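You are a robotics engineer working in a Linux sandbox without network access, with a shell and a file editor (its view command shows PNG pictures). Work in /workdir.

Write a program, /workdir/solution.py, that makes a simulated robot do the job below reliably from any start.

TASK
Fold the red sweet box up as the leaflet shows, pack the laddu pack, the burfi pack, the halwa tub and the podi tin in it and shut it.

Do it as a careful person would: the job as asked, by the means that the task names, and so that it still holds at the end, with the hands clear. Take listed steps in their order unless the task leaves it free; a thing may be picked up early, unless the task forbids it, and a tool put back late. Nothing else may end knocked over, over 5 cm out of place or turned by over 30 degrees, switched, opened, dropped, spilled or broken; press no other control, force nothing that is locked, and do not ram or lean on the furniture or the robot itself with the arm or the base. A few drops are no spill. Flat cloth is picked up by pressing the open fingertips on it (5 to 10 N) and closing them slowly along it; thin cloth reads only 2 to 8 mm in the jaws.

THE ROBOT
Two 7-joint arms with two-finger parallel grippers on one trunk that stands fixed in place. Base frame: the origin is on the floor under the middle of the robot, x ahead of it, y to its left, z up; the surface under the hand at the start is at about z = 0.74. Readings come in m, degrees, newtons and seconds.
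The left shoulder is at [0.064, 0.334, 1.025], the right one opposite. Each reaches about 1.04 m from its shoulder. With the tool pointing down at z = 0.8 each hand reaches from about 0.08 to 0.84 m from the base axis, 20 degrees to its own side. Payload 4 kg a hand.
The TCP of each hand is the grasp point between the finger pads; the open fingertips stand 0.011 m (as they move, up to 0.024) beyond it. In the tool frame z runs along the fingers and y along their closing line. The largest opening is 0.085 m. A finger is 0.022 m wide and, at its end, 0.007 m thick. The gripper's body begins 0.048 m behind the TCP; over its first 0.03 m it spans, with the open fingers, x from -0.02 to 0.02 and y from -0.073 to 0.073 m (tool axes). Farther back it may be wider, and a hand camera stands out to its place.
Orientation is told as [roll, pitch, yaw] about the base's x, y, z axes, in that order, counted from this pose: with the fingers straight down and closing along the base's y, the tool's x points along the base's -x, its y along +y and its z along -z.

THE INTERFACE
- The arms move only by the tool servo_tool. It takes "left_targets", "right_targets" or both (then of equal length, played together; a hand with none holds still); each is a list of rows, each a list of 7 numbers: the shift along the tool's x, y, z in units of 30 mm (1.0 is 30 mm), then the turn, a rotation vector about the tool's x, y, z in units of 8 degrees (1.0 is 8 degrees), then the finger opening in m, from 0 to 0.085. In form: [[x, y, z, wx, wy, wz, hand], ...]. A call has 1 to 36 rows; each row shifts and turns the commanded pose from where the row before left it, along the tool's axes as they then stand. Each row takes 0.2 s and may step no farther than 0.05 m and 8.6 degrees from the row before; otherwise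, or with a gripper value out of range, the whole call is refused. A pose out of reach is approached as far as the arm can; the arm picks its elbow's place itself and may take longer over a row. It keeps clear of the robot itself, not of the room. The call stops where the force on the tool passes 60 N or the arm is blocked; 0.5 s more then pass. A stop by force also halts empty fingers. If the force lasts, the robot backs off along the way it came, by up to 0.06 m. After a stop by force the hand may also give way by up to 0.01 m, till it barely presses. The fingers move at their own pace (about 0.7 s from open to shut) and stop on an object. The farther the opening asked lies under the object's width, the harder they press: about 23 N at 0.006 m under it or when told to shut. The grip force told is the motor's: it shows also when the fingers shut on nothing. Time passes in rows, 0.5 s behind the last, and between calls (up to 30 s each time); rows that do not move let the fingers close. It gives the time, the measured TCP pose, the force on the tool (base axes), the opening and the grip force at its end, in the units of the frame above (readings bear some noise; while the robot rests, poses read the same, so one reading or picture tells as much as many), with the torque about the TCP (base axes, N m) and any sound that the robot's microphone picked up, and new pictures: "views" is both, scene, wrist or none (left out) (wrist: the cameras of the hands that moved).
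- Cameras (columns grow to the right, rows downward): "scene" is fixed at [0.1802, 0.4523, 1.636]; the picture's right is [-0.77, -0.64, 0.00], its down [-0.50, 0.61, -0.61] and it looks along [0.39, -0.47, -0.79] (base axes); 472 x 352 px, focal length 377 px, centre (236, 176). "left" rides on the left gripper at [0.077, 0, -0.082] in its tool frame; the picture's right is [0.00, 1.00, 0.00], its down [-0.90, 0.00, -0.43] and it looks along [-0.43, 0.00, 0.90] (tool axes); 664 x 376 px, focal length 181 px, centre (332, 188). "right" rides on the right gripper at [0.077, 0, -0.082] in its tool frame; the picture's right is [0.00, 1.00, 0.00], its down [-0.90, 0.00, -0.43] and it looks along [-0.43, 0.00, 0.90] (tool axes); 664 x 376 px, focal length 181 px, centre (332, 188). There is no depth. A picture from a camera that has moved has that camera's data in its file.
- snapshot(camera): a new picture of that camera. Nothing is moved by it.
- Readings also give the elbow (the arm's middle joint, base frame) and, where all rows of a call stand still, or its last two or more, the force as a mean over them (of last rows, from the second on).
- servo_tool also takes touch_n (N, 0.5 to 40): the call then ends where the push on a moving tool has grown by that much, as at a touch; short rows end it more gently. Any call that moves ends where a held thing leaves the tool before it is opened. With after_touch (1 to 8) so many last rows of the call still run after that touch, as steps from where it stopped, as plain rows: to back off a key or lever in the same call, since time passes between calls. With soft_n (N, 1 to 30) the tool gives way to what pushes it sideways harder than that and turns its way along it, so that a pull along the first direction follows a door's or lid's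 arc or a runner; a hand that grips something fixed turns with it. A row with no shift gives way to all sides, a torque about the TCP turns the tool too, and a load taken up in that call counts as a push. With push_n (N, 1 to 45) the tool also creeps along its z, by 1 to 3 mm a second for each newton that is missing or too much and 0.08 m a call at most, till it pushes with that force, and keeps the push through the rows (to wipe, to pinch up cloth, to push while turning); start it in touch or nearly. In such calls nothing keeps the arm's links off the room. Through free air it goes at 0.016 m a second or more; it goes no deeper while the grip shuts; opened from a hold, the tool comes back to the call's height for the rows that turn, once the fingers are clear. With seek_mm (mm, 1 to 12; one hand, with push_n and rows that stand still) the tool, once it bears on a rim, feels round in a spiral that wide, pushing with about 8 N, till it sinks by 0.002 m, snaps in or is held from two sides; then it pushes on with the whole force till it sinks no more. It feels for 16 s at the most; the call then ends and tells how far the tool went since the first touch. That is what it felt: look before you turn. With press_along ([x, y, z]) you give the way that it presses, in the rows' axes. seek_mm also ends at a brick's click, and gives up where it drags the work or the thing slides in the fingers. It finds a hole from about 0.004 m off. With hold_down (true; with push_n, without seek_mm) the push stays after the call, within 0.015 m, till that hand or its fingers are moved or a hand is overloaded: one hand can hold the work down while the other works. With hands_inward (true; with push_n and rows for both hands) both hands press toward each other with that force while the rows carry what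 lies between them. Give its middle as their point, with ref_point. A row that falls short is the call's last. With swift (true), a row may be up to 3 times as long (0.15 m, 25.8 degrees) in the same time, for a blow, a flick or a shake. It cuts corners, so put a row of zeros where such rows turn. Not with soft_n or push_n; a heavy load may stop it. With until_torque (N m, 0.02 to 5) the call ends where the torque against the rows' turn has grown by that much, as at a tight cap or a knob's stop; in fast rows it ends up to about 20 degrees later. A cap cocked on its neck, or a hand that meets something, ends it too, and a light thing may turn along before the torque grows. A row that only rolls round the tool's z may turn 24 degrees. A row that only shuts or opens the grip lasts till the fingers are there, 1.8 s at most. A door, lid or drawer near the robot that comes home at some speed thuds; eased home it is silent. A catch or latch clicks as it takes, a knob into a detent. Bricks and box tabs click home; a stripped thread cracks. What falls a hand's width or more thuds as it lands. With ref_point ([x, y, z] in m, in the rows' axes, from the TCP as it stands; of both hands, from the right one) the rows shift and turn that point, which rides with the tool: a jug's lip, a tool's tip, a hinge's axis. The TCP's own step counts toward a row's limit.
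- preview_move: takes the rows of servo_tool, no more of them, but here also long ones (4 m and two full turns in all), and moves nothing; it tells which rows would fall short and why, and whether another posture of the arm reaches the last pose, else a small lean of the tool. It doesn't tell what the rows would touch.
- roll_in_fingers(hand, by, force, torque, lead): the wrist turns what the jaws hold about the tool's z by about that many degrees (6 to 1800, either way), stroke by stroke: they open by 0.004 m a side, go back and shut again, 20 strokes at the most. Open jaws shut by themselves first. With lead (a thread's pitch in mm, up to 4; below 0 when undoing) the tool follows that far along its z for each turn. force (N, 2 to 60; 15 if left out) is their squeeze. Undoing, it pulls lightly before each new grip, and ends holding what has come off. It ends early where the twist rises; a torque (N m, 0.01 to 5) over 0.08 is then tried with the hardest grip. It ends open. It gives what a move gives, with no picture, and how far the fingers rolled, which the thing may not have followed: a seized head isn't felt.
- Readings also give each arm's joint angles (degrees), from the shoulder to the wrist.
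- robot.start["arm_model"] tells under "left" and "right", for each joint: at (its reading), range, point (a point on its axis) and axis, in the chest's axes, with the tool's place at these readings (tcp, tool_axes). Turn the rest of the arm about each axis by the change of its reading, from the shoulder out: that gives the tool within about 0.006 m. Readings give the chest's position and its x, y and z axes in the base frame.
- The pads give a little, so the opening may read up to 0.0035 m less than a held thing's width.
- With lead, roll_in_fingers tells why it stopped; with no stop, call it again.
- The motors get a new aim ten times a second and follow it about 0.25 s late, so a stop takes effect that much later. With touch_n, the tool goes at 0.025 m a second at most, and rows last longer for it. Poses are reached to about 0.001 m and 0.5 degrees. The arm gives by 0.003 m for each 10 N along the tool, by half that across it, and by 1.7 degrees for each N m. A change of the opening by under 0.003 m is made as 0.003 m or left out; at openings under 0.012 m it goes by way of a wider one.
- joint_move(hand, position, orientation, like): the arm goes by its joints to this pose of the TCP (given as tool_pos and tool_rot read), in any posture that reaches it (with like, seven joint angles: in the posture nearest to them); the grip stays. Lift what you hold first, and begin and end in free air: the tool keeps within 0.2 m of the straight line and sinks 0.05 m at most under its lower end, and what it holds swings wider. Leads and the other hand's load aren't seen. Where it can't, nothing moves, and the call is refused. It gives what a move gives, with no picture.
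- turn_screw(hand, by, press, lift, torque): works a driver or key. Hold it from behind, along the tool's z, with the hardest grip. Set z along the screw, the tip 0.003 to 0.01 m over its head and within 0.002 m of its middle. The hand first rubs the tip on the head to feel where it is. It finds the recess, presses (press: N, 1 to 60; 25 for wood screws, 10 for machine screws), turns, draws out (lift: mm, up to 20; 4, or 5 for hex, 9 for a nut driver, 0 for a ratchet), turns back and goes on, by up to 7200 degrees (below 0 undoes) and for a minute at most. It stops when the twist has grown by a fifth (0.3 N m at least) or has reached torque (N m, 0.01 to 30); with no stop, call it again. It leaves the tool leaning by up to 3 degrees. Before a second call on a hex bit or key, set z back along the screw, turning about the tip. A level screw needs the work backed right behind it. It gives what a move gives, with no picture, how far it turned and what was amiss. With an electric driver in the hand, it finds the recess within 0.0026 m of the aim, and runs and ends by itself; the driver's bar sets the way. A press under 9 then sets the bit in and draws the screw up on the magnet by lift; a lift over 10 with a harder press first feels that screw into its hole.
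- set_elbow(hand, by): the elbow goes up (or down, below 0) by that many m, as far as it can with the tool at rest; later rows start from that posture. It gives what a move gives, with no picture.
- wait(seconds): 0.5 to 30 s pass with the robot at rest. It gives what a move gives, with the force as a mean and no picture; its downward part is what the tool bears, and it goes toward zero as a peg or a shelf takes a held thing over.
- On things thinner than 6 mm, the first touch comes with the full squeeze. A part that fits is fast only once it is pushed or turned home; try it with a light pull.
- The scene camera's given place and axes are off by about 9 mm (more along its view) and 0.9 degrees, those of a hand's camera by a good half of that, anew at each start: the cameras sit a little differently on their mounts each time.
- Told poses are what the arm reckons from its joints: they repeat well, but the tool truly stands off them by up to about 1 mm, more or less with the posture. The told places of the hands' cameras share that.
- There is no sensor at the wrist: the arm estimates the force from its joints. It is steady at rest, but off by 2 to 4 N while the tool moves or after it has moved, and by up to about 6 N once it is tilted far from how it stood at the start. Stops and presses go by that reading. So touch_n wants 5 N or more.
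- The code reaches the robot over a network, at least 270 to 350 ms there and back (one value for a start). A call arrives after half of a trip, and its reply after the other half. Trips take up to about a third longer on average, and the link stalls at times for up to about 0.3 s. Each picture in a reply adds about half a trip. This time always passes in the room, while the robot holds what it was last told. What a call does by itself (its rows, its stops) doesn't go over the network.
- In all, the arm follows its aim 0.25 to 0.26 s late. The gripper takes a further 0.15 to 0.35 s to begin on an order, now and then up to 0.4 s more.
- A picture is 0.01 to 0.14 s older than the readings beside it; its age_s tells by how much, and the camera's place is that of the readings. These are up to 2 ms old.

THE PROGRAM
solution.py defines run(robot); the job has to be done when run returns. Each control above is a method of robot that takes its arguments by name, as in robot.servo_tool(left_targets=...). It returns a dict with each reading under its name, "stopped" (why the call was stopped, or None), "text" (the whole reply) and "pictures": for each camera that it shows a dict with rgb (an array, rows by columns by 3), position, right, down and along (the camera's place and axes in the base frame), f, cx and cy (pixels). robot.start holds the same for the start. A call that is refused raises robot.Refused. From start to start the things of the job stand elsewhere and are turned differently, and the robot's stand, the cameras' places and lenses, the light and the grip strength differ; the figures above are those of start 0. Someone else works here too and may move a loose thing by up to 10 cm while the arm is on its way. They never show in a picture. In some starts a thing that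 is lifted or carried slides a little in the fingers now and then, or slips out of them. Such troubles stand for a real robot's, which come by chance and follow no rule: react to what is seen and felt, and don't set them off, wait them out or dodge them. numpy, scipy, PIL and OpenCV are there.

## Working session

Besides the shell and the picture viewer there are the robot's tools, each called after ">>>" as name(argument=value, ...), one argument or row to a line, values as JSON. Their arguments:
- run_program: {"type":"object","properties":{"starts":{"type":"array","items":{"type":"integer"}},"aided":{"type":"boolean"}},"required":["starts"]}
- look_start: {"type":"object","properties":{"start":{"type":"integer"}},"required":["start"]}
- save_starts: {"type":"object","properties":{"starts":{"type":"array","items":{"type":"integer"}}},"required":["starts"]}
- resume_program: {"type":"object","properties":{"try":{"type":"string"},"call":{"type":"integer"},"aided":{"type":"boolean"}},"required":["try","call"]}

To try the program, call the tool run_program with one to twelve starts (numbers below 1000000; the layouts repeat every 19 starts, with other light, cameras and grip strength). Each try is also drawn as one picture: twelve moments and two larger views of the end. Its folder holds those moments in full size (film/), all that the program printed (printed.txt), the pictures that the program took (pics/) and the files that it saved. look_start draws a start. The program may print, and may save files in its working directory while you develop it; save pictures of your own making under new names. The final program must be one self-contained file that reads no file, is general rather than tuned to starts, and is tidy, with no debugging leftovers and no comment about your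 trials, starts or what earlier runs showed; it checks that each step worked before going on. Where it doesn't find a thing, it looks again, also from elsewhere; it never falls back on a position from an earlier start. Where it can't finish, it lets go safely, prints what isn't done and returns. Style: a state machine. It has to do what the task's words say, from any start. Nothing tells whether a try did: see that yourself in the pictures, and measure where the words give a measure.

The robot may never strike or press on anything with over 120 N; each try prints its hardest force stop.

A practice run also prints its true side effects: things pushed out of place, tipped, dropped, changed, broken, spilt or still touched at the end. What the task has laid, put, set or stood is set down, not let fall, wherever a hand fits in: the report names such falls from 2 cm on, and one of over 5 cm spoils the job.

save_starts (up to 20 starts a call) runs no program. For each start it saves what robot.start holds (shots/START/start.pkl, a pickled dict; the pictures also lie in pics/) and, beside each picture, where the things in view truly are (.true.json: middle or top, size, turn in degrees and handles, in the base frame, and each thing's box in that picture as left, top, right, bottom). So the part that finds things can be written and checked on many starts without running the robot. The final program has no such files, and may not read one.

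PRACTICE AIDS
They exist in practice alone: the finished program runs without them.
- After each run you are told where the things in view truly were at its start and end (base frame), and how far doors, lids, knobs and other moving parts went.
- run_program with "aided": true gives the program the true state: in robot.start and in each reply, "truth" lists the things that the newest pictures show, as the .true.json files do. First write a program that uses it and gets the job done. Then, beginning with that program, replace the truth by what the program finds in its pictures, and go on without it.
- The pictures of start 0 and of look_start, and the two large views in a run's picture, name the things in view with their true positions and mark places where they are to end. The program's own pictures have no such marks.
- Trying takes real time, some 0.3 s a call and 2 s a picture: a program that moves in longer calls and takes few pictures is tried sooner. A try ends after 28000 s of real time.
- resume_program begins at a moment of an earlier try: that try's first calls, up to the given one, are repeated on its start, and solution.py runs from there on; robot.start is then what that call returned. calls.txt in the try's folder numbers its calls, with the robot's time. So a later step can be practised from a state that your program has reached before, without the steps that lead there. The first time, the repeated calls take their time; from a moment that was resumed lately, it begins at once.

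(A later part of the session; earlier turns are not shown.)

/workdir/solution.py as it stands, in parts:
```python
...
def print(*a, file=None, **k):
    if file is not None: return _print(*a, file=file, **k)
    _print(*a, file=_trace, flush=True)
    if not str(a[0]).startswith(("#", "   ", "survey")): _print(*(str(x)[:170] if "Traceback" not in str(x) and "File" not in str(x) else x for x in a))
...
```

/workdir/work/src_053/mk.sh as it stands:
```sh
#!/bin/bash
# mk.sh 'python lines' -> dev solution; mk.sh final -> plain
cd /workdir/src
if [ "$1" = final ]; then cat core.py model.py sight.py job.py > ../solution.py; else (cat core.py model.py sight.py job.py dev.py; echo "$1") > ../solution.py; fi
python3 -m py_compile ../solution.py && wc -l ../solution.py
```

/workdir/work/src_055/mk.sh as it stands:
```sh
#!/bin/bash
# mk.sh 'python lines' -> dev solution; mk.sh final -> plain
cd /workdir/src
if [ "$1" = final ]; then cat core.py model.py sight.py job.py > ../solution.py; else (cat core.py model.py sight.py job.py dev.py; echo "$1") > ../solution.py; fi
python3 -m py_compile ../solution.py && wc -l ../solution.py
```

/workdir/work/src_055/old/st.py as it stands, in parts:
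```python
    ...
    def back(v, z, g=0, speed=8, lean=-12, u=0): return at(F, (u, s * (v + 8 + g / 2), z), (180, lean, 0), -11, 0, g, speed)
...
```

>>> run_program(
  starts=[39,40,47,55,12,6],
  aided=true,
)

```text
start 39: the program ran to its end; ended at 1707 s after 639 calls; force stops 0; side effects: none; picture: runs/058_start39/film.png
truly, at the start (base frame, m): red sweet box middle [0.418, 0.241, 0.741], turned -160.0 degrees; laddu pack middle [0.491, -0.247, 0.758], turned 113.0 degrees; red sweet box inside top [0.419, 0.237, 0.743], turned -160.0 degrees; burfi pack middle [0.542, -0.135, 0.758], turned 113.0 degrees; halwa tub middle [0.458, -0.167, 0.758], turned 113.0 degrees; podi tin middle [0.575, -0.215, 0.758], turned 113.0 degrees; draining board middle [0.517, -0.191, 0.744], turned 113.0 degrees; red sweet box left back ear middle [0.561, 0.203, 0.741], turned to 0.0 degrees (shut 90.0, open 0.0); red sweet box back wall middle [0.448, 0.16, 0.741], turned to -0.0 degrees (shut 90.0, open 0.0); red sweet box left outer wall middle [0.536, 0.285, 0.741], turned to -0.0 degrees (shut 90.0, open 0.0); red sweet box left wall top middle [0.565, 0.295, 0.741], turned to 0.0 degrees (shut 90.0, open 0.0); red sweet box left lid wing middle [0.578, 0.116, 0.741], turned to 0.0 degrees (shut 90.0, open 0.0); red sweet box left inner wall middle [0.594, 0.306, 0.741], turned to 0.0 degrees (shut 90.0, open 0.0); red sweet box lid middle [0.477, 0.08, 0.741], turned to -0.0 degrees (shut 90.0, open 0.0); red sweet box left front ear middle [0.502, 0.363, 0.741], turned to -0.0 degrees (shut 90.0, open 0.0); red sweet box front wall middle [0.388, 0.322, 0.741], turned to 0.0 degrees (shut 90.0, open 0.0)
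truly, at the end (base frame, m): red sweet box inside top [0.441, 0.091, 0.743], turned -90.0 degrees; red sweet box lid middle [0.438, 0.091, 0.794], turned to 91.5 degrees (shut 90.0, open 0.0); red sweet box right wall top middle [0.437, -0.005, 0.797], turned to 84.7 degrees (shut 90.0, open 0.0); red sweet box left wall top middle [0.437, 0.186, 0.796], turned to 93.5 degrees (shut 90.0, open 0.0); red sweet box right lid wing middle [0.437, 0.003, 0.774], turned to 89.6 degrees (shut 90.0, open 0.0); red sweet box right inner wall middle [0.437, -0.001, 0.77], turned to 94.5 degrees (shut 90.0, open 0.0); red sweet box back wall middle [0.496, 0.09, 0.769], turned to 90.8 degrees (shut 90.0, open 0.0); red sweet box right outer wall middle [0.437, -0.008, 0.769], turned to 89.5 degrees (shut 90.0, open 0.0); red sweet box left lid wing middle [0.437, 0.178, 0.774], turned to 89.0 degrees (shut 90.0, open 0.0); red sweet box left outer wall middle [0.437, 0.189, 0.769], turned to 89.5 degrees (shut 90.0, open 0.0); red sweet box left inner wall middle [0.437, 0.182, 0.769], turned to 85.8 degrees (shut 90.0, open 0.0); red sweet box front wall middle [0.378, 0.091, 0.769], turned to 89.3 degrees (shut 90.0, open 0.0); red sweet box tuck flap middle [0.381, 0.091, 0.768], turned to 88.0 degrees (shut 90.0, open 0.0); draining board middle [0.517, -0.191, 0.744], turned 113.0 degrees; sweet box leaflet middle [0.801, 0.223, 0.873], turned -86.0 degrees
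truly, parts that move: red sweet box left back ear turns from 90 (shut) to 0 (open) degrees: 0 at the start, -13.8 to 148.9 on the way, 89.5 at the end; red sweet box back wall turns from 90 (shut) to 0 (open) degrees: -0 at the start, -0 to 141.3 on the way, 90.8 at the end; red sweet box left outer wall turns from 90 (shut) to 0 (open) degrees: -0 at the start, -0 to 90.4 on the way, 89.5 at the end; red sweet box left wall top turns from 90 (shut) to 0 (open) degrees: 0 at the start, 0 to 98.4 on the way, 93.5 at the end; red sweet box left lid wing turns from 90 (shut) to 0 (open) degrees: 0 at the start, -1.7 to 151 on the way, 89 at the end; red sweet box left inner wall turns from 90 (shut) to 0 (open) degrees: 0 at the start, 0 to 108.8 on the way, 85.8 at the end; red sweet box lid turns from 90 (shut) to 0 (open) degrees: -0 at the start, -49 to 91.5 on the way, 91.5 at the end; red sweet box left front ear turns from 90 (shut) to 0 (open) degrees: -0 at the start, -6.1 to 148.1 on the way, 89.5 at the end
Setback in 'roll the right wall over and latch it': FAULT stall right.
Setback in 'roll the left wall over and latch it': FAULT latch left.
The box is folded, packed and shut.
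wall 1698 s, calls 639

start 40: the program ran to its end; ended at 1722 s after 695 calls; force stops 0; side effects: none; picture: runs/058_start40/film.png
truly, at the start (base frame, m): red sweet box middle [0.377, 0.075, 0.741], turned -94.0 degrees; laddu pack middle [0.416, -0.222, 0.758], turned -52.0 degrees; red sweet box inside top [0.381, 0.075, 0.743], turned -94.0 degrees; burfi pack middle [0.397, -0.343, 0.758], turned -52.0 degrees; halwa tub middle [0.47, -0.29, 0.758], turned -52.0 degrees; podi tin middle [0.343, -0.275, 0.758], turned -52.0 degrees; draining board middle [0.407, -0.283, 0.744], turned -52.0 degrees; red sweet box right outer wall middle [0.369, -0.05, 0.741], turned to -0.0 degrees (shut 90.0, open 0.0); red sweet box right wall top middle [0.367, -0.081, 0.741], turned to 0.0 degrees (shut 90.0, open 0.0); red sweet box right back ear middle [0.454, -0.051, 0.741], turned to 0.0 degrees (shut 90.0, open 0.0); red sweet box right front ear middle [0.284, -0.04, 0.741], turned to -0.0 degrees (shut 90.0, open 0.0); red sweet box back wall middle [0.463, 0.07, 0.741], turned to -0.0 degrees (shut 90.0, open 0.0); red sweet box right inner wall middle [0.365, -0.111, 0.741], turned to 0.0 degrees (shut 90.0, open 0.0); red sweet box front wall middle [0.291, 0.081, 0.741], turned to 0.0 degrees (shut 90.0, open 0.0); red sweet box right lid wing middle [0.543, -0.042, 0.741], turned to 0.0 degrees (shut 90.0, open 0.0); red sweet box lid middle [0.548, 0.065, 0.741], turned to -0.0 degrees (shut 90.0, open 0.0)
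truly, at the end (base frame, m): red sweet box inside top [0.442, 0.089, 0.743], turned -90.0 degrees; red sweet box lid middle [0.439, 0.089, 0.794], turned to 91.5 degrees (shut 90.0, open 0.0); red sweet box right wall top middle [0.438, -0.006, 0.797], turned to 89.5 degrees (shut 90.0, open 0.0); red sweet box left wall top middle [0.438, 0.184, 0.796], turned to 92.8 degrees (shut 90.0, open 0.0); red sweet box right lid wing middle [0.438, 0.001, 0.774], turned to 88.9 degrees (shut 90.0, open 0.0); red sweet box right inner wall middle [0.438, -0.003, 0.77], turned to 89.8 degrees (shut 90.0, open 0.0); red sweet box back wall middle [0.497, 0.089, 0.769], turned to 90.8 degrees (shut 90.0, open 0.0); red sweet box right outer wall middle [0.438, -0.01, 0.769], turned to 89.5 degrees (shut 90.0, open 0.0); red sweet box left lid wing middle [0.438, 0.176, 0.774], turned to 89.4 degrees (shut 90.0, open 0.0); red sweet box left outer wall middle [0.438, 0.187, 0.769], turned to 89.5 degrees (shut 90.0, open 0.0); red sweet box left inner wall middle [0.438, 0.18, 0.769], turned to 86.5 degrees (shut 90.0, open 0.0); red sweet box front wall middle [0.379, 0.089, 0.769], turned to 89.4 degrees (shut 90.0, open 0.0); red sweet box tuck flap middle [0.382, 0.089, 0.768], turned to 88.0 degrees (shut 90.0, open 0.0); sweet box leaflet middle [0.753, 0.022, 0.873], turned -95.0 degrees; draining board middle [0.407, -0.283, 0.744], turned -52.0 degrees
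truly, parts that move: red sweet box right outer wall turns from 90 (shut) to 0 (open) degrees: -0 at the start, -0 to 91.1 on the way, 89.5 at the end; red sweet box right wall top turns from 90 (shut) to 0 (open) degrees: 0 at the start, 0 to 94.3 on the way, 89.5 at the end; red sweet box right back ear turns from 90 (shut) to 0 (open) degrees: 0 at the start, -0.8 to 147.9 on the way, 89.5 at the end; red sweet box right front ear turns from 90 (shut) to 0 (open) degrees: -0 at the start, -10.6 to 146 on the way, 89.5 at the end; red sweet box back wall turns from 90 (shut) to 0 (open) degrees: -0 at the start, -0 to 140.9 on the way, 90.8 at the end; red sweet box right inner wall turns from 90 (shut) to 0 (open) degrees: 0 at the start, 0 to 125.2 on the way, 89.8 at the end; red sweet box front wall turns from 90 (shut) to 0 (open) degrees: 0 at the start, 0 to 139.7 on the way, 89.4 at the end; red sweet box right lid wing turns from 90 (shut) to 0 (open) degrees: 0 at the start, 0 to 151.4 on the way, 88.9 at the end
Setback in 'roll the right wall over and latch it': the wall did not come up.
Setback in 'roll the right wall over and latch it': FAULT stall right.
Setback in 'roll the left wall over and latch it': FAULT latch left.
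The box is folded, packed and shut.
wall 1764 s, calls 695

start 47: the program ran to its end; ended at 1707 s after 637 calls; force stops 0; side effects: none; picture: runs/058_start47/film.png
truly, at the start (base frame, m): red sweet box middle [0.449, 0.177, 0.741], turned -102.0 degrees; laddu pack middle [0.349, -0.216, 0.758], turned 48.0 degrees; red sweet box inside top [0.453, 0.177, 0.743], turned -102.0 degrees; burfi pack middle [0.473, -0.214, 0.758], turned 48.0 degrees; halwa tub middle [0.408, -0.151, 0.758], turned 48.0 degrees; podi tin middle [0.414, -0.279, 0.758], turned 48.0 degrees; red sweet box back wall middle [0.534, 0.16, 0.741], turned to -0.0 degrees (shut 90.0, open 0.0); red sweet box lid middle [0.617, 0.142, 0.741], turned to -0.0 degrees (shut 90.0, open 0.0); red sweet box right back ear middle [0.507, 0.042, 0.741], turned to 0.0 degrees (shut 90.0, open 0.0); red sweet box left back ear middle [0.557, 0.278, 0.741], turned to 0.0 degrees (shut 90.0, open 0.0); red sweet box right lid wing middle [0.596, 0.037, 0.741], turned to 0.0 degrees (shut 90.0, open 0.0); red sweet box right outer wall middle [0.423, 0.054, 0.741], turned to -0.0 degrees (shut 90.0, open 0.0); red sweet box left lid wing middle [0.64, 0.247, 0.741], turned to 0.0 degrees (shut 90.0, open 0.0); red sweet box left outer wall middle [0.475, 0.301, 0.741], turned to -0.0 degrees (shut 90.0, open 0.0); draining board middle [0.411, -0.215, 0.744], turned 48.0 degrees; red sweet box right wall top middle [0.417, 0.024, 0.741], turned to 0.0 degrees (shut 90.0, open 0.0)
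truly, at the end (base frame, m): red sweet box lid middle [0.444, 0.09, 0.794], turned to 91.5 degrees (shut 90.0, open 0.0); red sweet box right wall top middle [0.443, -0.005, 0.797], turned to 88.9 degrees (shut 90.0, open 0.0); red sweet box left wall top middle [0.444, 0.185, 0.796], turned to 93.6 degrees (shut 90.0, open 0.0); red sweet box right lid wing middle [0.443, 0.003, 0.774], turned to 89.3 degrees (shut 90.0, open 0.0); red sweet box right inner wall middle [0.443, -0.001, 0.77], turned to 90.4 degrees (shut 90.0, open 0.0); red sweet box back wall middle [0.502, 0.09, 0.769], turned to 90.8 degrees (shut 90.0, open 0.0); red sweet box right outer wall middle [0.443, -0.008, 0.769], turned to 89.5 degrees (shut 90.0, open 0.0); red sweet box left lid wing middle [0.444, 0.177, 0.774], turned to 89.3 degrees (shut 90.0, open 0.0); red sweet box left outer wall middle [0.444, 0.189, 0.769], turned to 89.5 degrees (shut 90.0, open 0.0); red sweet box front wall middle [0.384, 0.09, 0.769], turned to 89.4 degrees (shut 90.0, open 0.0); red sweet box tuck flap middle [0.387, 0.09, 0.768], turned to 88.0 degrees (shut 90.0, open 0.0); red sweet box left inner wall middle [0.444, 0.181, 0.769], turned to 85.7 degrees (shut 90.0, open 0.0); draining board middle [0.411, -0.215, 0.744], turned 48.0 degrees; sweet box leaflet middle [0.858, 0.067, 0.873], turned -90.0 degrees
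truly, parts that move: red sweet box back wall turns from 90 (shut) to 0 (open) degrees: -0 at the start, -0.1 to 140.7 on the way, 90.8 at the end; red sweet box lid turns from 90 (shut) to 0 (open) degrees: -0 at the start, -48 to 91.5 on the way, 91.5 at the end; red sweet box right back ear turns from 90 (shut) to 0 (open) degrees: 0 at the start, -0.8 to 148.7 on the way, 89.5 at the end; red sweet box left back ear turns from 90 (shut) to 0 (open) degrees: 0 at the start, -12.7 to 149.2 on the way, 89.5 at the end; red sweet box right lid wing turns from 90 (shut) to 0 (open) degrees: 0 at the start, 0 to 151.8 on the way, 89.3 at the end; red sweet box right outer wall turns from 90 (shut) to 0 (open) degrees: -0 at the start, -0 to 90.6 on the way, 89.5 at the end; red sweet box left lid wing turns from 90 (shut) to 0 (open) degrees: 0 at the start, -1.5 to 151.6 on the way, 89.3 at the end; red sweet box left outer wall turns from 90 (shut) to 0 (open) degrees: -0 at the start, -0 to 90.4 on the way, 89.5 at the end
Setback in 'roll the right wall over and latch it': FAULT stall right.
Setback in 'roll the left wall over and latch it': FAULT latch left.
The box is folded, packed and shut.
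wall 1670 s, calls 637

start 55: the program ran to its end; ended at 1724 s after 626 calls; force stops 0; side effects: none; picture: runs/058_start55/film.png
truly, at the start (base frame, m): red sweet box middle [0.485, 0.288, 0.741], turned -163.0 degrees; laddu pack middle [0.382, -0.116, 0.758], turned 42.0 degrees; red sweet box inside top [0.487, 0.284, 0.743], turned -163.0 degrees; burfi pack middle [0.505, -0.127, 0.758], turned 42.0 degrees; halwa tub middle [0.447, -0.058, 0.758], turned 42.0 degrees; podi tin middle [0.44, -0.185, 0.758], turned 42.0 degrees; draining board middle [0.444, -0.122, 0.744], turned 42.0 degrees; red sweet box front wall middle [0.46, 0.37, 0.741], turned to 0.0 degrees (shut 90.0, open 0.0); red sweet box right outer wall middle [0.365, 0.251, 0.741], turned to -0.0 degrees (shut 90.0, open 0.0); red sweet box right front ear middle [0.345, 0.334, 0.741], turned to -0.0 degrees (shut 90.0, open 0.0); red sweet box tuck flap middle [0.56, 0.046, 0.741], turned to -0.0 degrees (shut 90.0, open 0.0); red sweet box back wall middle [0.511, 0.205, 0.741], turned to -0.0 degrees (shut 90.0, open 0.0); red sweet box right wall top middle [0.336, 0.242, 0.741], turned to 0.0 degrees (shut 90.0, open 0.0); red sweet box right back ear middle [0.395, 0.171, 0.741], turned to 0.0 degrees (shut 90.0, open 0.0); red sweet box left outer wall middle [0.606, 0.325, 0.741], turned to -0.0 degrees (shut 90.0, open 0.0); red sweet box right inner wall middle [0.307, 0.233, 0.741], turned to 0.0 degrees (shut 90.0, open 0.0)
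truly, at the end (base frame, m): red sweet box inside top [0.439, 0.13, 0.743], turned -90.0 degrees; red sweet box lid middle [0.436, 0.13, 0.794], turned to 91.5 degrees (shut 90.0, open 0.0); red sweet box right wall top middle [0.434, 0.034, 0.797], turned to 89.3 degrees (shut 90.0, open 0.0); red sweet box left wall top middle [0.435, 0.225, 0.796], turned to 94.4 degrees (shut 90.0, open 0.0); red sweet box right lid wing middle [0.434, 0.043, 0.774], turned to 90.2 degrees (shut 90.0, open 0.0); red sweet box right inner wall middle [0.434, 0.038, 0.77], turned to 90.0 degrees (shut 90.0, open 0.0); red sweet box back wall middle [0.493, 0.129, 0.769], turned to 90.9 degrees (shut 90.0, open 0.0); red sweet box right outer wall middle [0.434, 0.031, 0.769], turned to 89.5 degrees (shut 90.0, open 0.0); red sweet box left lid wing middle [0.436, 0.217, 0.774], turned to 89.4 degrees (shut 90.0, open 0.0); red sweet box left outer wall middle [0.435, 0.228, 0.769], turned to 89.5 degrees (shut 90.0, open 0.0); red sweet box left inner wall middle [0.435, 0.221, 0.769], turned to 84.9 degrees (shut 90.0, open 0.0); red sweet box front wall middle [0.376, 0.13, 0.769], turned to 89.4 degrees (shut 90.0, open 0.0); red sweet box tuck flap middle [0.379, 0.13, 0.768], turned to 88.0 degrees (shut 90.0, open 0.0); draining board middle [0.444, -0.122, 0.744], turned 42.0 degrees; sweet box leaflet middle [0.848, 0.308, 0.873], turned -82.0 degrees
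truly, parts that move: red sweet box front wall turns from 90 (shut) to 0 (open) degrees: 0 at the start, 0 to 137.2 on the way, 89.4 at the end; red sweet box right outer wall turns from 90 (shut) to 0 (open) degrees: -0 at the start, -0 to 90.6 on the way, 89.5 at the end; red sweet box right front ear turns from 90 (shut) to 0 (open) degrees: -0 at the start, -5.4 to 145.8 on the way, 89.5 at the end; red sweet box tuck flap turns from 90 (shut) to 0 (open) degrees: -0 at the start, -19.5 to 117.6 on the way, 88 at the end; red sweet box back wall turns from 90 (shut) to 0 (open) degrees: -0 at the start, -0 to 139.3 on the way, 90.9 at the end; red sweet box right wall top turns from 90 (shut) to 0 (open) degrees: 0 at the start, 0 to 94.1 on the way, 89.3 at the end; red sweet box right back ear turns from 90 (shut) to 0 (open) degrees: 0 at the start, -0.9 to 147.3 on the way, 89.5 at the end; red sweet box left outer wall turns from 90 (shut) to 0 (open) degrees: -0 at the start, -0 to 90.4 on the way, 89.5 at the end
Setback in 'roll the right wall over and latch it': FAULT stall right.
Setback in 'roll the left wall over and latch it': FAULT latch left.
The box is folded, packed and shut.
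wall 1799 s, calls 626

start 12: the program ran to its end; ended at 1573 s after 589 calls; force stops 0; side effects: none; picture: runs/058_start12/film.png
truly, at the start (base frame, m): red sweet box middle [0.425, 0.23, 0.741], turned -90.0 degrees; laddu pack middle [0.313, -0.153, 0.758], turned 95.0 degrees; red sweet box inside top [0.429, 0.23, 0.743], turned -90.0 degrees; burfi pack middle [0.396, -0.062, 0.758], turned 95.0 degrees; halwa tub middle [0.306, -0.067, 0.758], turned 95.0 degrees; podi tin middle [0.403, -0.149, 0.758], turned 95.0 degrees; red sweet box back wall middle [0.511, 0.23, 0.741], turned to -0.0 degrees (shut 90.0, open 0.0); red sweet box left back ear middle [0.509, 0.351, 0.741], turned to 0.0 degrees (shut 90.0, open 0.0); red sweet box left outer wall middle [0.424, 0.356, 0.741], turned to -0.0 degrees (shut 90.0, open 0.0); red sweet box left wall top middle [0.424, 0.386, 0.741], turned to 0.0 degrees (shut 90.0, open 0.0); red sweet box front wall middle [0.338, 0.229, 0.741], turned to 0.0 degrees (shut 90.0, open 0.0); red sweet box lid middle [0.596, 0.23, 0.741], turned to -0.0 degrees (shut 90.0, open 0.0); red sweet box left lid wing middle [0.597, 0.337, 0.741], turned to 0.0 degrees (shut 90.0, open 0.0); red sweet box left inner wall middle [0.424, 0.417, 0.741], turned to 0.0 degrees (shut 90.0, open 0.0); red sweet box left front ear middle [0.339, 0.35, 0.741], turned to -0.0 degrees (shut 90.0, open 0.0); red sweet box right back ear middle [0.51, 0.109, 0.741], turned to 0.0 degrees (shut 90.0, open 0.0)
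truly, at the end (base frame, m): red sweet box inside top [0.444, 0.116, 0.743], turned -90.0 degrees; red sweet box lid middle [0.441, 0.116, 0.794], turned to 91.5 degrees (shut 90.0, open 0.0); red sweet box right wall top middle [0.439, 0.021, 0.797], turned to 87.3 degrees (shut 90.0, open 0.0); red sweet box left wall top middle [0.44, 0.211, 0.796], turned to 93.5 degrees (shut 90.0, open 0.0); red sweet box right lid wing middle [0.44, 0.029, 0.774], turned to 89.4 degrees (shut 90.0, open 0.0); red sweet box right inner wall middle [0.439, 0.024, 0.77], turned to 92.0 degrees (shut 90.0, open 0.0); red sweet box back wall middle [0.498, 0.116, 0.769], turned to 90.8 degrees (shut 90.0, open 0.0); red sweet box right outer wall middle [0.439, 0.017, 0.769], turned to 89.5 degrees (shut 90.0, open 0.0); red sweet box left lid wing middle [0.44, 0.203, 0.774], turned to 89.1 degrees (shut 90.0, open 0.0); red sweet box left outer wall middle [0.44, 0.214, 0.769], turned to 89.5 degrees (shut 90.0, open 0.0); red sweet box front wall middle [0.38, 0.116, 0.769], turned to 89.4 degrees (shut 90.0, open 0.0); red sweet box tuck flap middle [0.384, 0.116, 0.768], turned to 88.0 degrees (shut 90.0, open 0.0); red sweet box left inner wall middle [0.44, 0.207, 0.769], turned to 85.8 degrees (shut 90.0, open 0.0); draining board middle [0.354, -0.108, 0.744], turned 95.0 degrees; sweet box leaflet middle [0.801, 0.191, 0.873], turned -95.0 degrees
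truly, parts that move: red sweet box back wall turns from 90 (shut) to 0 (open) degrees: -0 at the start, -0 to 140.9 on the way, 90.8 at the end; red sweet box left back ear turns from 90 (shut) to 0 (open) degrees: 0 at the start, -13 to 147.7 on the way, 89.5 at the end; red sweet box left outer wall turns from 90 (shut) to 0 (open) degrees: -0 at the start, -0 to 90.4 on the way, 89.5 at the end; red sweet box left wall top turns from 90 (shut) to 0 (open) degrees: 0 at the start, 0 to 95 on the way, 93.5 at the end; red sweet box front wall turns from 90 (shut) to 0 (open) degrees: 0 at the start, 0 to 137.3 on the way, 89.4 at the end; red sweet box lid turns from 90 (shut) to 0 (open) degrees: -0 at the start, -47.3 to 91.5 on the way, 91.5 at the end; red sweet box left lid wing turns from 90 (shut) to 0 (open) degrees: 0 at the start, -1.5 to 151.3 on the way, 89.1 at the end; red sweet box left inner wall turns from 90 (shut) to 0 (open) degrees: 0 at the start, 0 to 106 on the way, 85.8 at the end
Setback in 'roll the right wall over and latch it': FAULT stall right.
Setback in 'roll the left wall over and latch it': FAULT latch left.
The box is folded, packed and shut.
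wall 1564 s, calls 589

start 6: the program ran to its end; ended at 1735 s after 649 calls; force stops 0; side effects: none; picture: runs/058_start6/film.png
truly, at the start (base frame, m): red sweet box middle [0.517, 0.152, 0.741], turned 23.0 degrees; laddu pack middle [0.582, -0.296, 0.758], turned 135.0 degrees; red sweet box inside top [0.515, 0.156, 0.743], turned 23.0 degrees; burfi pack middle [0.587, -0.173, 0.758], turned 135.0 degrees; halwa tub middle [0.52, -0.234, 0.758], turned 135.0 degrees; podi tin middle [0.648, -0.235, 0.758], turned 135.0 degrees; draining board middle [0.584, -0.235, 0.744], turned 135.0 degrees; red sweet box front wall middle [0.551, 0.073, 0.741], turned to 0.0 degrees (shut 90.0, open 0.0); red sweet box back wall middle [0.483, 0.232, 0.741], turned to -0.0 degrees (shut 90.0, open 0.0); red sweet box right outer wall middle [0.633, 0.202, 0.741], turned to -0.0 degrees (shut 90.0, open 0.0); red sweet box left outer wall middle [0.401, 0.102, 0.741], turned to -0.0 degrees (shut 90.0, open 0.0); red sweet box right front ear middle [0.662, 0.122, 0.741], turned to -0.0 degrees (shut 90.0, open 0.0); red sweet box left front ear middle [0.44, 0.026, 0.741], turned to -0.0 degrees (shut 90.0, open 0.0); red sweet box right back ear middle [0.594, 0.278, 0.741], turned to 0.0 degrees (shut 90.0, open 0.0); red sweet box right wall top middle [0.661, 0.214, 0.741], turned to 0.0 degrees (shut 90.0, open 0.0); red sweet box left back ear middle [0.372, 0.183, 0.741], turned to 0.0 degrees (shut 90.0, open 0.0)
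truly, at the end (base frame, m): red sweet box inside top [0.441, 0.09, 0.743], turned -90.0 degrees; red sweet box lid middle [0.438, 0.09, 0.794], turned to 91.4 degrees (shut 90.0, open 0.0); red sweet box right wall top middle [0.437, -0.005, 0.797], turned to 89.4 degrees (shut 90.0, open 0.0); red sweet box left wall top middle [0.438, 0.185, 0.796], turned to 93.1 degrees (shut 90.0, open 0.0); red sweet box right lid wing middle [0.437, 0.002, 0.774], turned to 88.9 degrees (shut 90.0, open 0.0); red sweet box right inner wall middle [0.437, -0.002, 0.77], turned to 89.8 degrees (shut 90.0, open 0.0); red sweet box back wall middle [0.496, 0.09, 0.769], turned to 90.9 degrees (shut 90.0, open 0.0); red sweet box right outer wall middle [0.437, -0.009, 0.769], turned to 89.5 degrees (shut 90.0, open 0.0); red sweet box left lid wing middle [0.438, 0.177, 0.774], turned to 89.5 degrees (shut 90.0, open 0.0); red sweet box left outer wall middle [0.438, 0.188, 0.769], turned to 89.5 degrees (shut 90.0, open 0.0); red sweet box left inner wall middle [0.438, 0.181, 0.769], turned to 86.2 degrees (shut 90.0, open 0.0); red sweet box front wall middle [0.378, 0.09, 0.769], turned to 89.4 degrees (shut 90.0, open 0.0); red sweet box tuck flap middle [0.381, 0.09, 0.768], turned to 88.1 degrees (shut 90.0, open 0.0); draining board middle [0.584, -0.235, 0.744], turned 135.0 degrees; sweet box leaflet middle [0.85, 0.13, 0.873], turned -90.0 degrees
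truly, parts that move: red sweet box front wall turns from 90 (shut) to 0 (open) degrees: 0 at the start, 0 to 138.5 on the way, 89.4 at the end; red sweet box back wall turns from 90 (shut) to 0 (open) degrees: -0 at the start, -0 to 139.4 on the way, 90.9 at the end; red sweet box right outer wall turns from 90 (shut) to 0 (open) degrees: -0 at the start, -0 to 92.1 on the way, 89.5 at the end; red sweet box left outer wall turns from 90 (shut) to 0 (open) degrees: -0 at the start, -0 to 90.5 on the way, 89.5 at the end; red sweet box right front ear turns from 90 (shut) to 0 (open) degrees: -0 at the start, -7.9 to 146.3 on the way, 89.5 at the end; red sweet box left front ear turns from 90 (shut) to 0 (open) degrees: -0 at the start, -7.9 to 147.7 on the way, 89.5 at the end; red sweet box right back ear turns from 90 (shut) to 0 (open) degrees: 0 at the start, -10 to 148.5 on the way, 89.5 at the end; red sweet box right wall top turns from 90 (shut) to 0 (open) degrees: 0 at the start, 0 to 94 on the way, 89.4 at the end
Setback in 'roll the right wall over and latch it': FAULT stall right.
Setback in 'roll the left wall over and latch it': FAULT latch left.
The box is folded, packed and shut.
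wall 1754 s, calls 649
```

```bash
cd /workdir; mkdir -p work/src_058; cp src/*.py work/src_058/; tail -3 solution.py; ls runs/058_start39 runs/058_start39/film; ls runs/058_start39/pics | wc -l; ls runs/058_start39/pics | tail -12; cat runs/058_start40/trace.txt
```

```text
    pickle.dump(dict(snaps=spy.snaps, records=job.records), open("data.pkl", "wb"))
TRUST, KEEP, STOP, RESUME, FAULTS = False, False, None, None, None
FAULTS=[("stall right","latch left")]
runs/058_start39:
calls.txt
data.pkl
film
film.png
log.txt
pics
printed.txt
solution.py
trace.txt

runs/058_start39/film:
00_0s.png
01_73s.png
02_127s.png
03_186s.png
04_261s.png
05_365s.png
06_575s.png
07_803s.png
08_1071s.png
09_1252s.png
10_1466s.png
11_1707s.png
272
670_right.json
670_right.png
677_left.json
677_left.png
678_right.json
678_right.png
692_right.json
692_right.png
695_left.json
695_left.png
696_right.json
696_right.png
survey box 378 75 -3.6 true [377.  75.  -4.] edge 190.0 tray -166.35603934614738 leaf [650, 660, 670, 680, 850] {'first': (325, 245), 'back': (325, 245), 'open': (460, 120), 'far': (510, 90), 'near': (440, 90)}
   sweets [[0.0, 2.0], [1.0, -2.0], [1.0, -4.0], [0.0, -2.0]] [array([ 0.6, -6. ,  2.6,  0.6,  0.1,  0.5]), array([ 2.6,  1.8,  5.3,  0.8, -0. ,  0.3])]
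#26 69s move the box: x=333 y=231 yaw=-7 
#49 112s raise the lid:  
#61 131s move the box: x=327 y=248 
#77 162s move the box: y=243 yaw=1 
#101 210s raise the lid: lid=23 
      VISION tuck 0/6
#131 273s start the front crease: x=269 y=235 yaw=4 front=29 lid=34 tuck=6 
      VISION tuck 0/6
#143 292s move the box: x=321 y=247 lid=31 
#166 342s lift the back wall: back=34 lid=38 tuck=-4 
#185 393s stand the back wall up: y=242 back=78 lid=-12 
#198 416s move the box: x=457 y=134 back=72 
#218 482s stand the front wall up: y=140 front=82 
#235 511s move the box: x=462 y=121 
#265 600s fold the right ears in: front=75 RFE=86 RBE=86 
#295 690s fold the left ears in: LFE=87 LBE=88 
Setback in 'roll the right wall over and latch it': the wall did not come up.
      VISION LBE 98/88
#327 771s roll the right wall over:  
Setback in 'roll the right wall over and latch it': FAULT stall right.
#371 923s roll the right wall over: x=470 front=82 back=79 RO=52 RT=34 RI=76 
#415 1042s roll the right wall over: back=91 LFE=83 LBE=84 RFE=90 RBE=90 RO=90 RT=93 RI=86 
#433 1074s move the box: x=508 y=90 yaw=0 front=91 
Setback in 'roll the left wall over and latch it': FAULT latch left.
#466 1167s roll the left wall over : LFE=86 LO=50 LT=5 LI=47 
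#498 1260s roll the left wall over : x=515 yaw=-3 lid=-6 LFE=90 LBE=90 LO=90 LT=93 LI=88 
#518 1294s move the box: x=437 yaw=0 RT=90 RI=90 
#540 1362s fold the right wing in: lid=-16 RW=89 
#563 1419s fold the left wing in: LW=90 
#586 1474s fold the tuck flap: tuck=66 
#606 1521s pack the laddu pack:  packed 1
#628 1570s pack the burfi pack:  packed 2
#649 1614s pack the halwa tub:  packed 3
#669 1660s pack the podi tin:  packed 4
#695 1721s shut the lid: lid=92 tuck=88 
The box is folded, packed and shut.
wall 1764 s, calls 695
```

View /workdir/runs/058_start39/film.png

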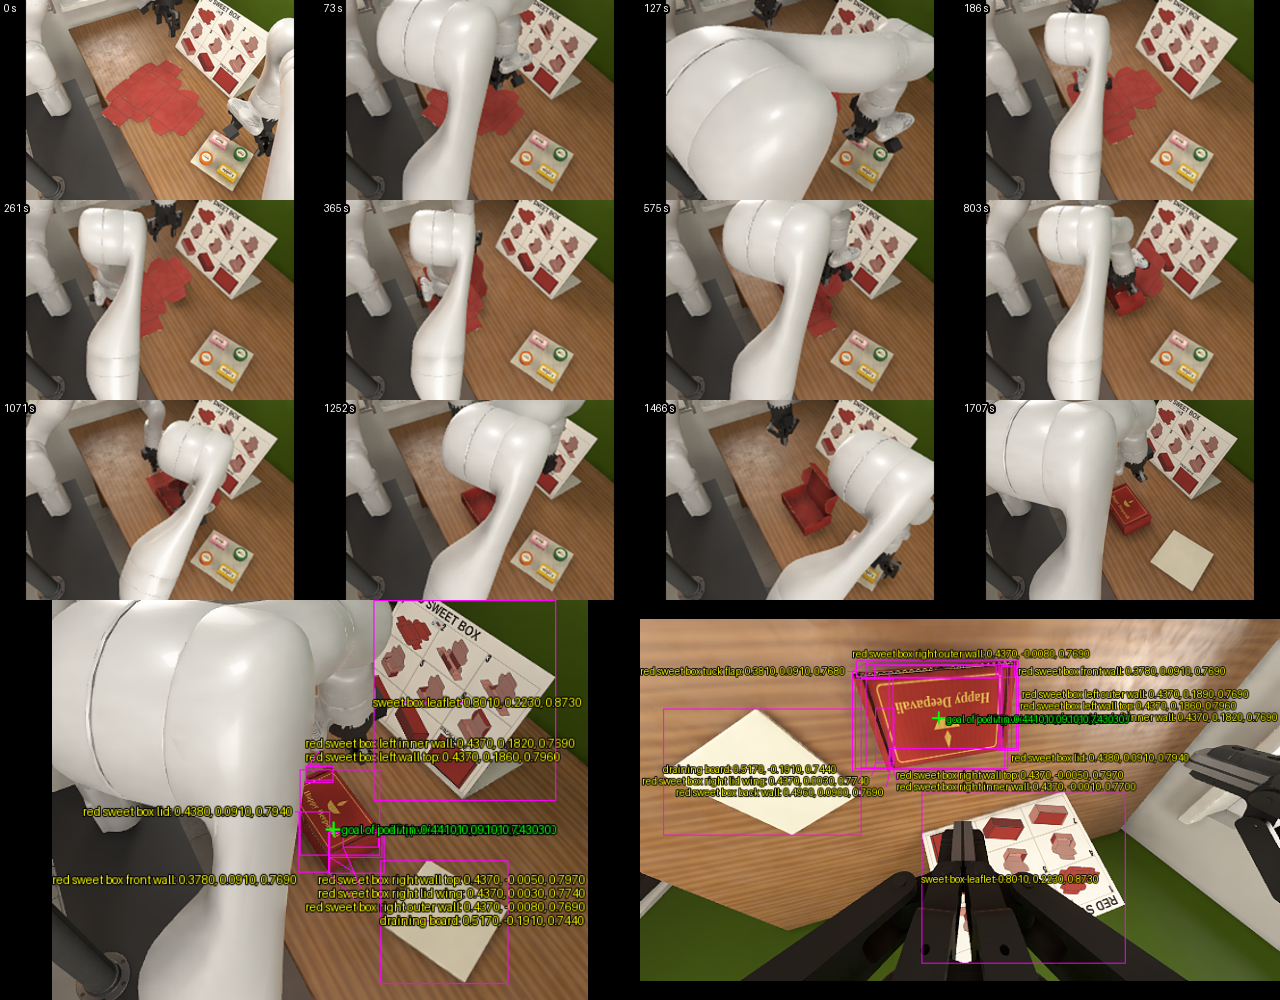

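```bash
cd /workdir/work; cat > sheet.py <<'EOF'
"""sheet.py RUNPREFIX : per try, the last look into the open box and the last look at the end -> work/sheet.png"""
import sys, glob, os, cv2, numpy as np
tiles=[]
dirs=[d for p in sys.argv[1:] for d in sorted(glob.glob(f'/workdir/runs/{p}*'), key=lambda d:int(d.split('start')[-1]))]
for d in dirs:
    pics=sorted((p for p in glob.glob(d+'/pics/*_right.png')), key=lambda p:int(os.path.basename(p).split('_')[0]))
    pair=[]
    for p in (pics[-4], pics[-1]):
        im=cv2.imread(p); h,w=im.shape[:2]
        crop=im[0:180, w//2-130:w//2+110]
        crop=cv2.resize(crop,None,fx=1.3,fy=1.3,interpolation=cv2.INTER_CUBIC)
        cv2.putText(crop,os.path.basename(d)[4:]+' '+os.path.basename(p)[:-10],(4,crop.shape[0]-6),0,0.5,(255,255,255),1)
        pair.append(crop)
    tiles.append(np.hstack(pair))
while len(tiles)%2: tiles.append(np.zeros_like(tiles[0]))
cv2.imwrite('/workdir/work/sheet.png',np.vstack([np.hstack(tiles[i:i+2]) for i in range(0,len(tiles),2)]))
EOF
python3 sheet.py 058; grep -n "roll the right" -A45 ../runs/058_start40/log.txt | sed -n 1,40p
```

```text
310:== roll the right wall over and latch it
311-296 706 r stand_back<fold_side [ -17.4 -163.7  239.4] g0.0 F [ 1  0 -1]  
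312-297 708 l hover<alight<hold<hold_base<fold_side [ -7.9  45.  239.3] g0.0 F [1 0 1]  
313-298 710 l hover<alight<hold<hold_base<fold_side [-8.1 44.2 76. ] g0.0 F [0 0 1]  
314-299 712 l _correct<hover<alight<hold<hold_base<fold_side [-8.1 45.4 75. ] g0.0 F [0 0 1]  
315-300 716 l feel<alight<hold<hold_base<fold_side [-7.9 45.7  5.8] g0.0 F [0 2 1]  touch
316-301 718 l press<hold<hold_base<fold_side [-8.2 45.5  5.2] g0.0 F [-6  1 31]  
317-302 718 snap left views<check_unmoved<hold<hold_base<fold_side
318-303 718 snap right views<check_unmoved<hold<hold_base<fold_side
319-304 725 r roll_side<fold_side [  -0.2 -230.6  240.2] g0.0 F [-1  0  0]  
320-305 726 r stand_at_edge<roll_side<fold_side [   0.2 -224.8   59.6] g0.0 F [0 0 0]  
321-306 728 r stand_at_edge<roll_side<fold_side [  -0.3 -225.5    6.7] g0.0 F [-1  0  0]  
322-307 729 r _correct<stand_at_edge<roll_side<fold_side [   0.  -225.3    8.8] g0.0 F [-1  1  0]  
323-308 730 r stand_at_edge<roll_side<fold_side [  -0.2 -226.    -0.4] g0.0 F [-1 -2  1]  touch
324-309 731 r stand_at_edge<roll_side<fold_side [   0.1 -225.8   -0.1] g0.0 F [-1 -2  1]  
325-310 736 r roll_side<fold_side [   1.  -192.4   42.4] g0.0 F [-1 -1  0]  
326-311 740 r roll_side<fold_side [   0.8 -192.5   42.2] g0.0 F [-1 -1  0]  
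327-312 742 r roll_side<fold_side [   0.3 -212.5   35.7] g0.0 F [ 1  0 -1]  
328-313 744 r roll_side<fold_side [   0.5 -229.1    3.3] g0.0 F [ 0 -1  0]  
329-314 750 r roll_side<fold_side [ 11.5 -69.1  79.8] g0.0 F [ 0  0 -1]  
330-315 750 snap left views<roll_side<fold_side
331-316 750 snap right views<roll_side<fold_side
332-317 753 r withdraw<let_go [ 12.3 -70.  240.7] g0.0 F [-1  0 -2]  
333-318 754 r _correct<withdraw<let_go [ 10.3 -69.5 239.9] g0.0 F [-1 -1  0]  
334-319 756 l withdraw<let_go [ -6.6  49.9 226.8] g0.0 F [1 1 1]  
335-320 758 l _correct<withdraw<let_go [ -8.4  46.3 239.7] g0.0 F [1 0 0]  
336-321 759 l stand_back<views_over_box<inspect [ 19.1 164.2 240.5] g0.0 F [1 0 2]  
337-322 765 r views_over_box<inspect [  94.8 -115.9  240.1] g0.0 F [-1  1 -1]  
338-323 765 snap right views<views_over_box<inspect
339-324 769 r views_over_box<inspect [ 16.4 -32.1 239.5] g0.0 F [ 0  0 -1]  
340-325 771 r views_over_box<inspect [ 16.3 -31.6 239.3] g0.0 F [1 1 0]  
341-326 771 snap left views<views_over_box<inspect
342-327 771 snap right views<views_over_box<inspect
343:== roll the right wall over and latch it
344-328 786 r stand_back<fold_side [ -17.2 -163.6  240. ] g0.0 F [0 0 0]  
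345-329 788 l hover<alight<hold<hold_base<fold_side [ -7.7  44.5 240.1] g0.0 F [0 1 1]  
346-330 790 l hover<alight<hold<hold_base<fold_side [-8.9 45.8 75.5] g0.0 F [ 0 -1  1]  
347-331 791 l _correct<hover<alight<hold<hold_base<fold_side [-8.  44.8 74.9] g0.0 F [ 0 -1  1]  
348-332 795 l feel<alight<hold<hold_base<fold_side [-7.9 44.7  5.8] g0.0 F [0 1 2]  touch
349-333 797 l press<hold<hold_base<fold_side [-7.6 44.4  5.3] g0.0 F [-6  1 31]  
```

View /workdir/work/sheet.png

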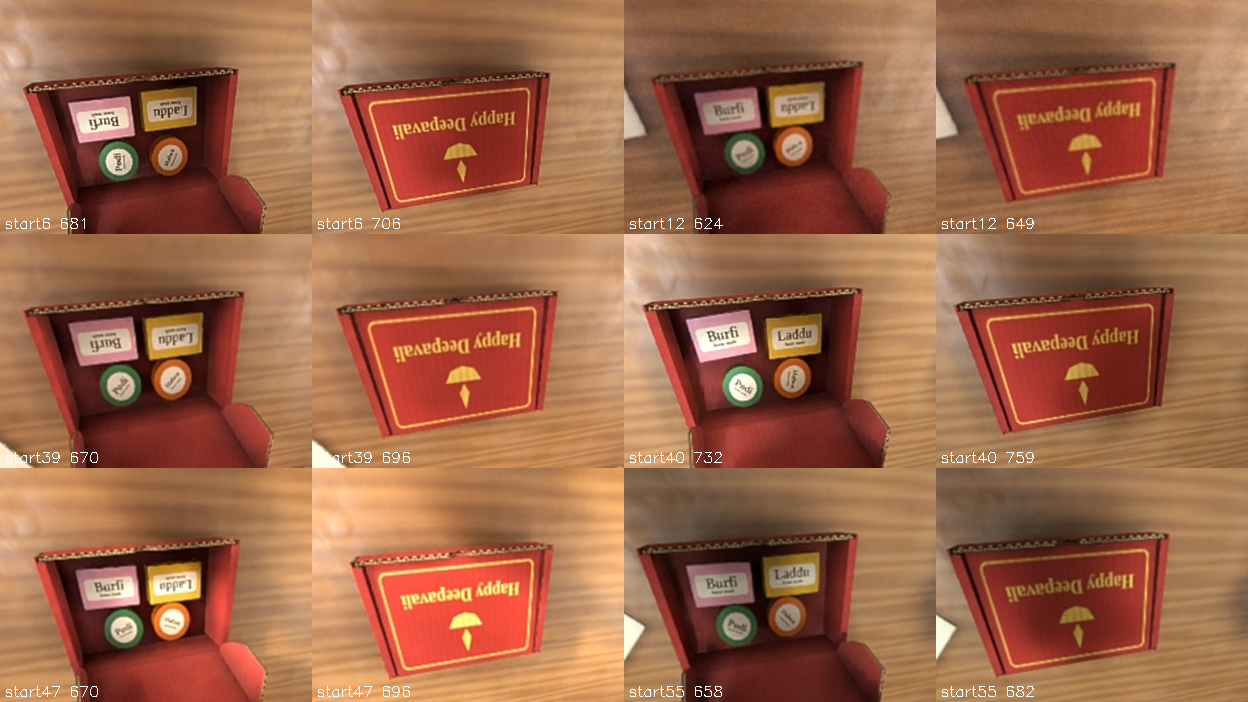

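```bash
cd /workdir/src; python3 - <<'EOF'
s=open('core.py').read()
if not s.startswith('"""'):
    s='''"""Folds the red sweet box up, packs the four sweets in it and shuts it.

The box is a tree of panels that is fitted to the pictures of the hands' cameras. A state machine goes through the
leaflet's steps: one hand holds the box while the other bends a crease well past its place, since card springs back.
After every act the box is looked over, and the act is repeated till the pictures show it done.
Lengths are in mm, angles in degrees and forces in newtons.
"""
'''+s
    open('core.py','w').write(s)
EOF
./mk.sh final; cd ..; python3 -m pyflakes solution.py 2>&1 | head; python3 - <<'EOF'
import ast,re
src=open('/workdir/solution.py').read(); t=ast.parse(src)
names=[n.name for n in ast.walk(t) if isinstance(n,(ast.FunctionDef,ast.ClassDef))]
names+=[x.id for n in t.body if isinstance(n,ast.Assign) for tg in n.targets for x in ast.walk(tg) if isinstance(x,ast.Name)]
names+=[a.asname or a.name for n in t.body if isinstance(n,(ast.Import,ast.ImportFrom)) for a in n.names]
print('used once:',[n for n in names if len(re.findall(r'\b'+n+r'\b',src))<2])
for f in ast.walk(t):
    if isinstance(f,ast.FunctionDef):
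        used={x.id for x in ast.walk(f) if isinstance(x,ast.Name) and isinstance(x.ctx,ast.Load)}
        st={x.id for x in ast.walk(f) if isinstance(x,ast.Name) and isinstance(x.ctx,ast.Store)}|{a.arg for a in f.args.args}
        u=st-used-{'_','self'}
        if u: print(f.name,u)
print(max(map(len,src.split('\n'))), sum(len(l)>130 for l in src.split('\n')))
EOF
grep -n "open(\|pickle\|truth\|print(\|#" solution.py
```

```text
1509 ../solution.py
python3.13: No module named pyflakes
used once: ['land', '__getitem__']
152 13
99:# A waypoint of the point between the fingertips; None keeps the value before. Speed is in mm a row.
299:# ---------------------------------------------------------------- the box
300:# Box frame: origin under the middle of the base, u toward the lid, v to the left. All sizes in mm.
301:# The pale cut edge on top of the front wall hides a lip of red on either face.
303:# A panel's outline in the flat blank, the panel that it hangs on, a point of their crease and the way out from it.
351:# ---------------------------------------------------------------- seeing
618:# Sizes, hue and saturation ranges, the seat in the box, and how deep and with what lean the fingers take it.
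732:        # The sweets stand on the diagonals of the square tray.
744:# ---------------------------------------------------------------- the job
747:# A step of the leaflet: what it is called, its act, whether it is done, where the box must lie for it,
748:# the angles that its creases may show after it, and whether it may wait for the others when it keeps failing.
831:            print("The box is folded, packed and shut.")
834:            print(f"Giving up: {trouble}. Not done: {', '.join(step.name for step in left)}.")
841:            print(f"Setback in '{name}': {trouble}.")
845:    # ------------------------------------------------------------ looking
941:    # ------------------------------------------------------------ common motions
1010:    # ------------------------------------------------------------ moving the box
1080:    # ------------------------------------------------------------ the walls
1331:    # ------------------------------------------------------------ the lid
1414:    # ------------------------------------------------------------ the sweets
```

```bash
cd /workdir/src; grep -n "\.land(" ../work/rep.py dev.py | head -3; awk 'length>130{print FILENAME":"FNR": "$0}' core.py model.py sight.py job.py
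```

```text
sight.py:129:         """The angles that are not fitted: those that the latched side walls keep, and the bent tuck flap's, which hardly shows."""
sight.py:216:         lip = view.cover([np.array([(-114, 99, -LIP), (-114, 99, CARD + LIP), (-114, -99, CARD + LIP), (-114, -99, -LIP)]) @ axes.T + shift])
sight.py:217:         covered = view.sample(self.mask(view, placed) > lip * (self["front"] > 50), pixels[:, None] + normals[:, None] * vec(-3, -1.5, 2, 3.5)[:, None])
sight.py:298:             mask &= chroma / np.percentile(chroma[view.wood], 80) + 1.5 * (saturation - np.percentile(saturation[view.wood], 80)) > 1.27
job.py:138:         self.sites = {"first": first, "back": np.minimum(first, (max(410, layout.edge + 70), np.inf)), "open": vec(open_x, open_y),
job.py:182:                 self.box = self.box.but({name: self.box.trace_ear(views, name) for name in (f"{hand} front ear", f"{hand} back ear")})
job.py:292:             return min(comfort(hand, way._replace(tip=way.tip + offset + Z * rise)) for offset in (0, stroke) for rise in (0, ALOFT))
job.py:435:         points = [np.maximum(arc(hinge, out, 55, angle) + (7, 0, -14), (-np.inf, -np.inf, 2)) for angle in np.linspace(now, 48, 5)]
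job.py:439:         path += [self.way(hinge + (u, 0, z), (180, *lean), speed=8, spot=spot) for u, z, lean in ((-20, 33, (0, -12)), (1, 37, (-3, -20)))]
job.py:537:         arms.go(hand, behind(208, 3), *(behind(98.5 + radius * cosd(angle), 1.4 + radius * sind(angle) - low) for angle, radius, low
job.py:553:             return self.way((34, side * (inner + 100) / 2, z), (180, -46, 0), 100 - inner if opening is None else opening, 4, (-11, 0))
job.py:635:         arms.go(hand, at(-30, 92), at(-15, 70), Way(opening=40.0), *pause(3), at(-15, 70, 75), self.way((50, -40, ALOFT), (270, 0, 0)))
job.py:704:         yaws = range(100, 381, 20) if sweet.length == sweet.width else [(found.yaw + 90 + half - 40) % 360 + 40 for half in (0, 180)]
```

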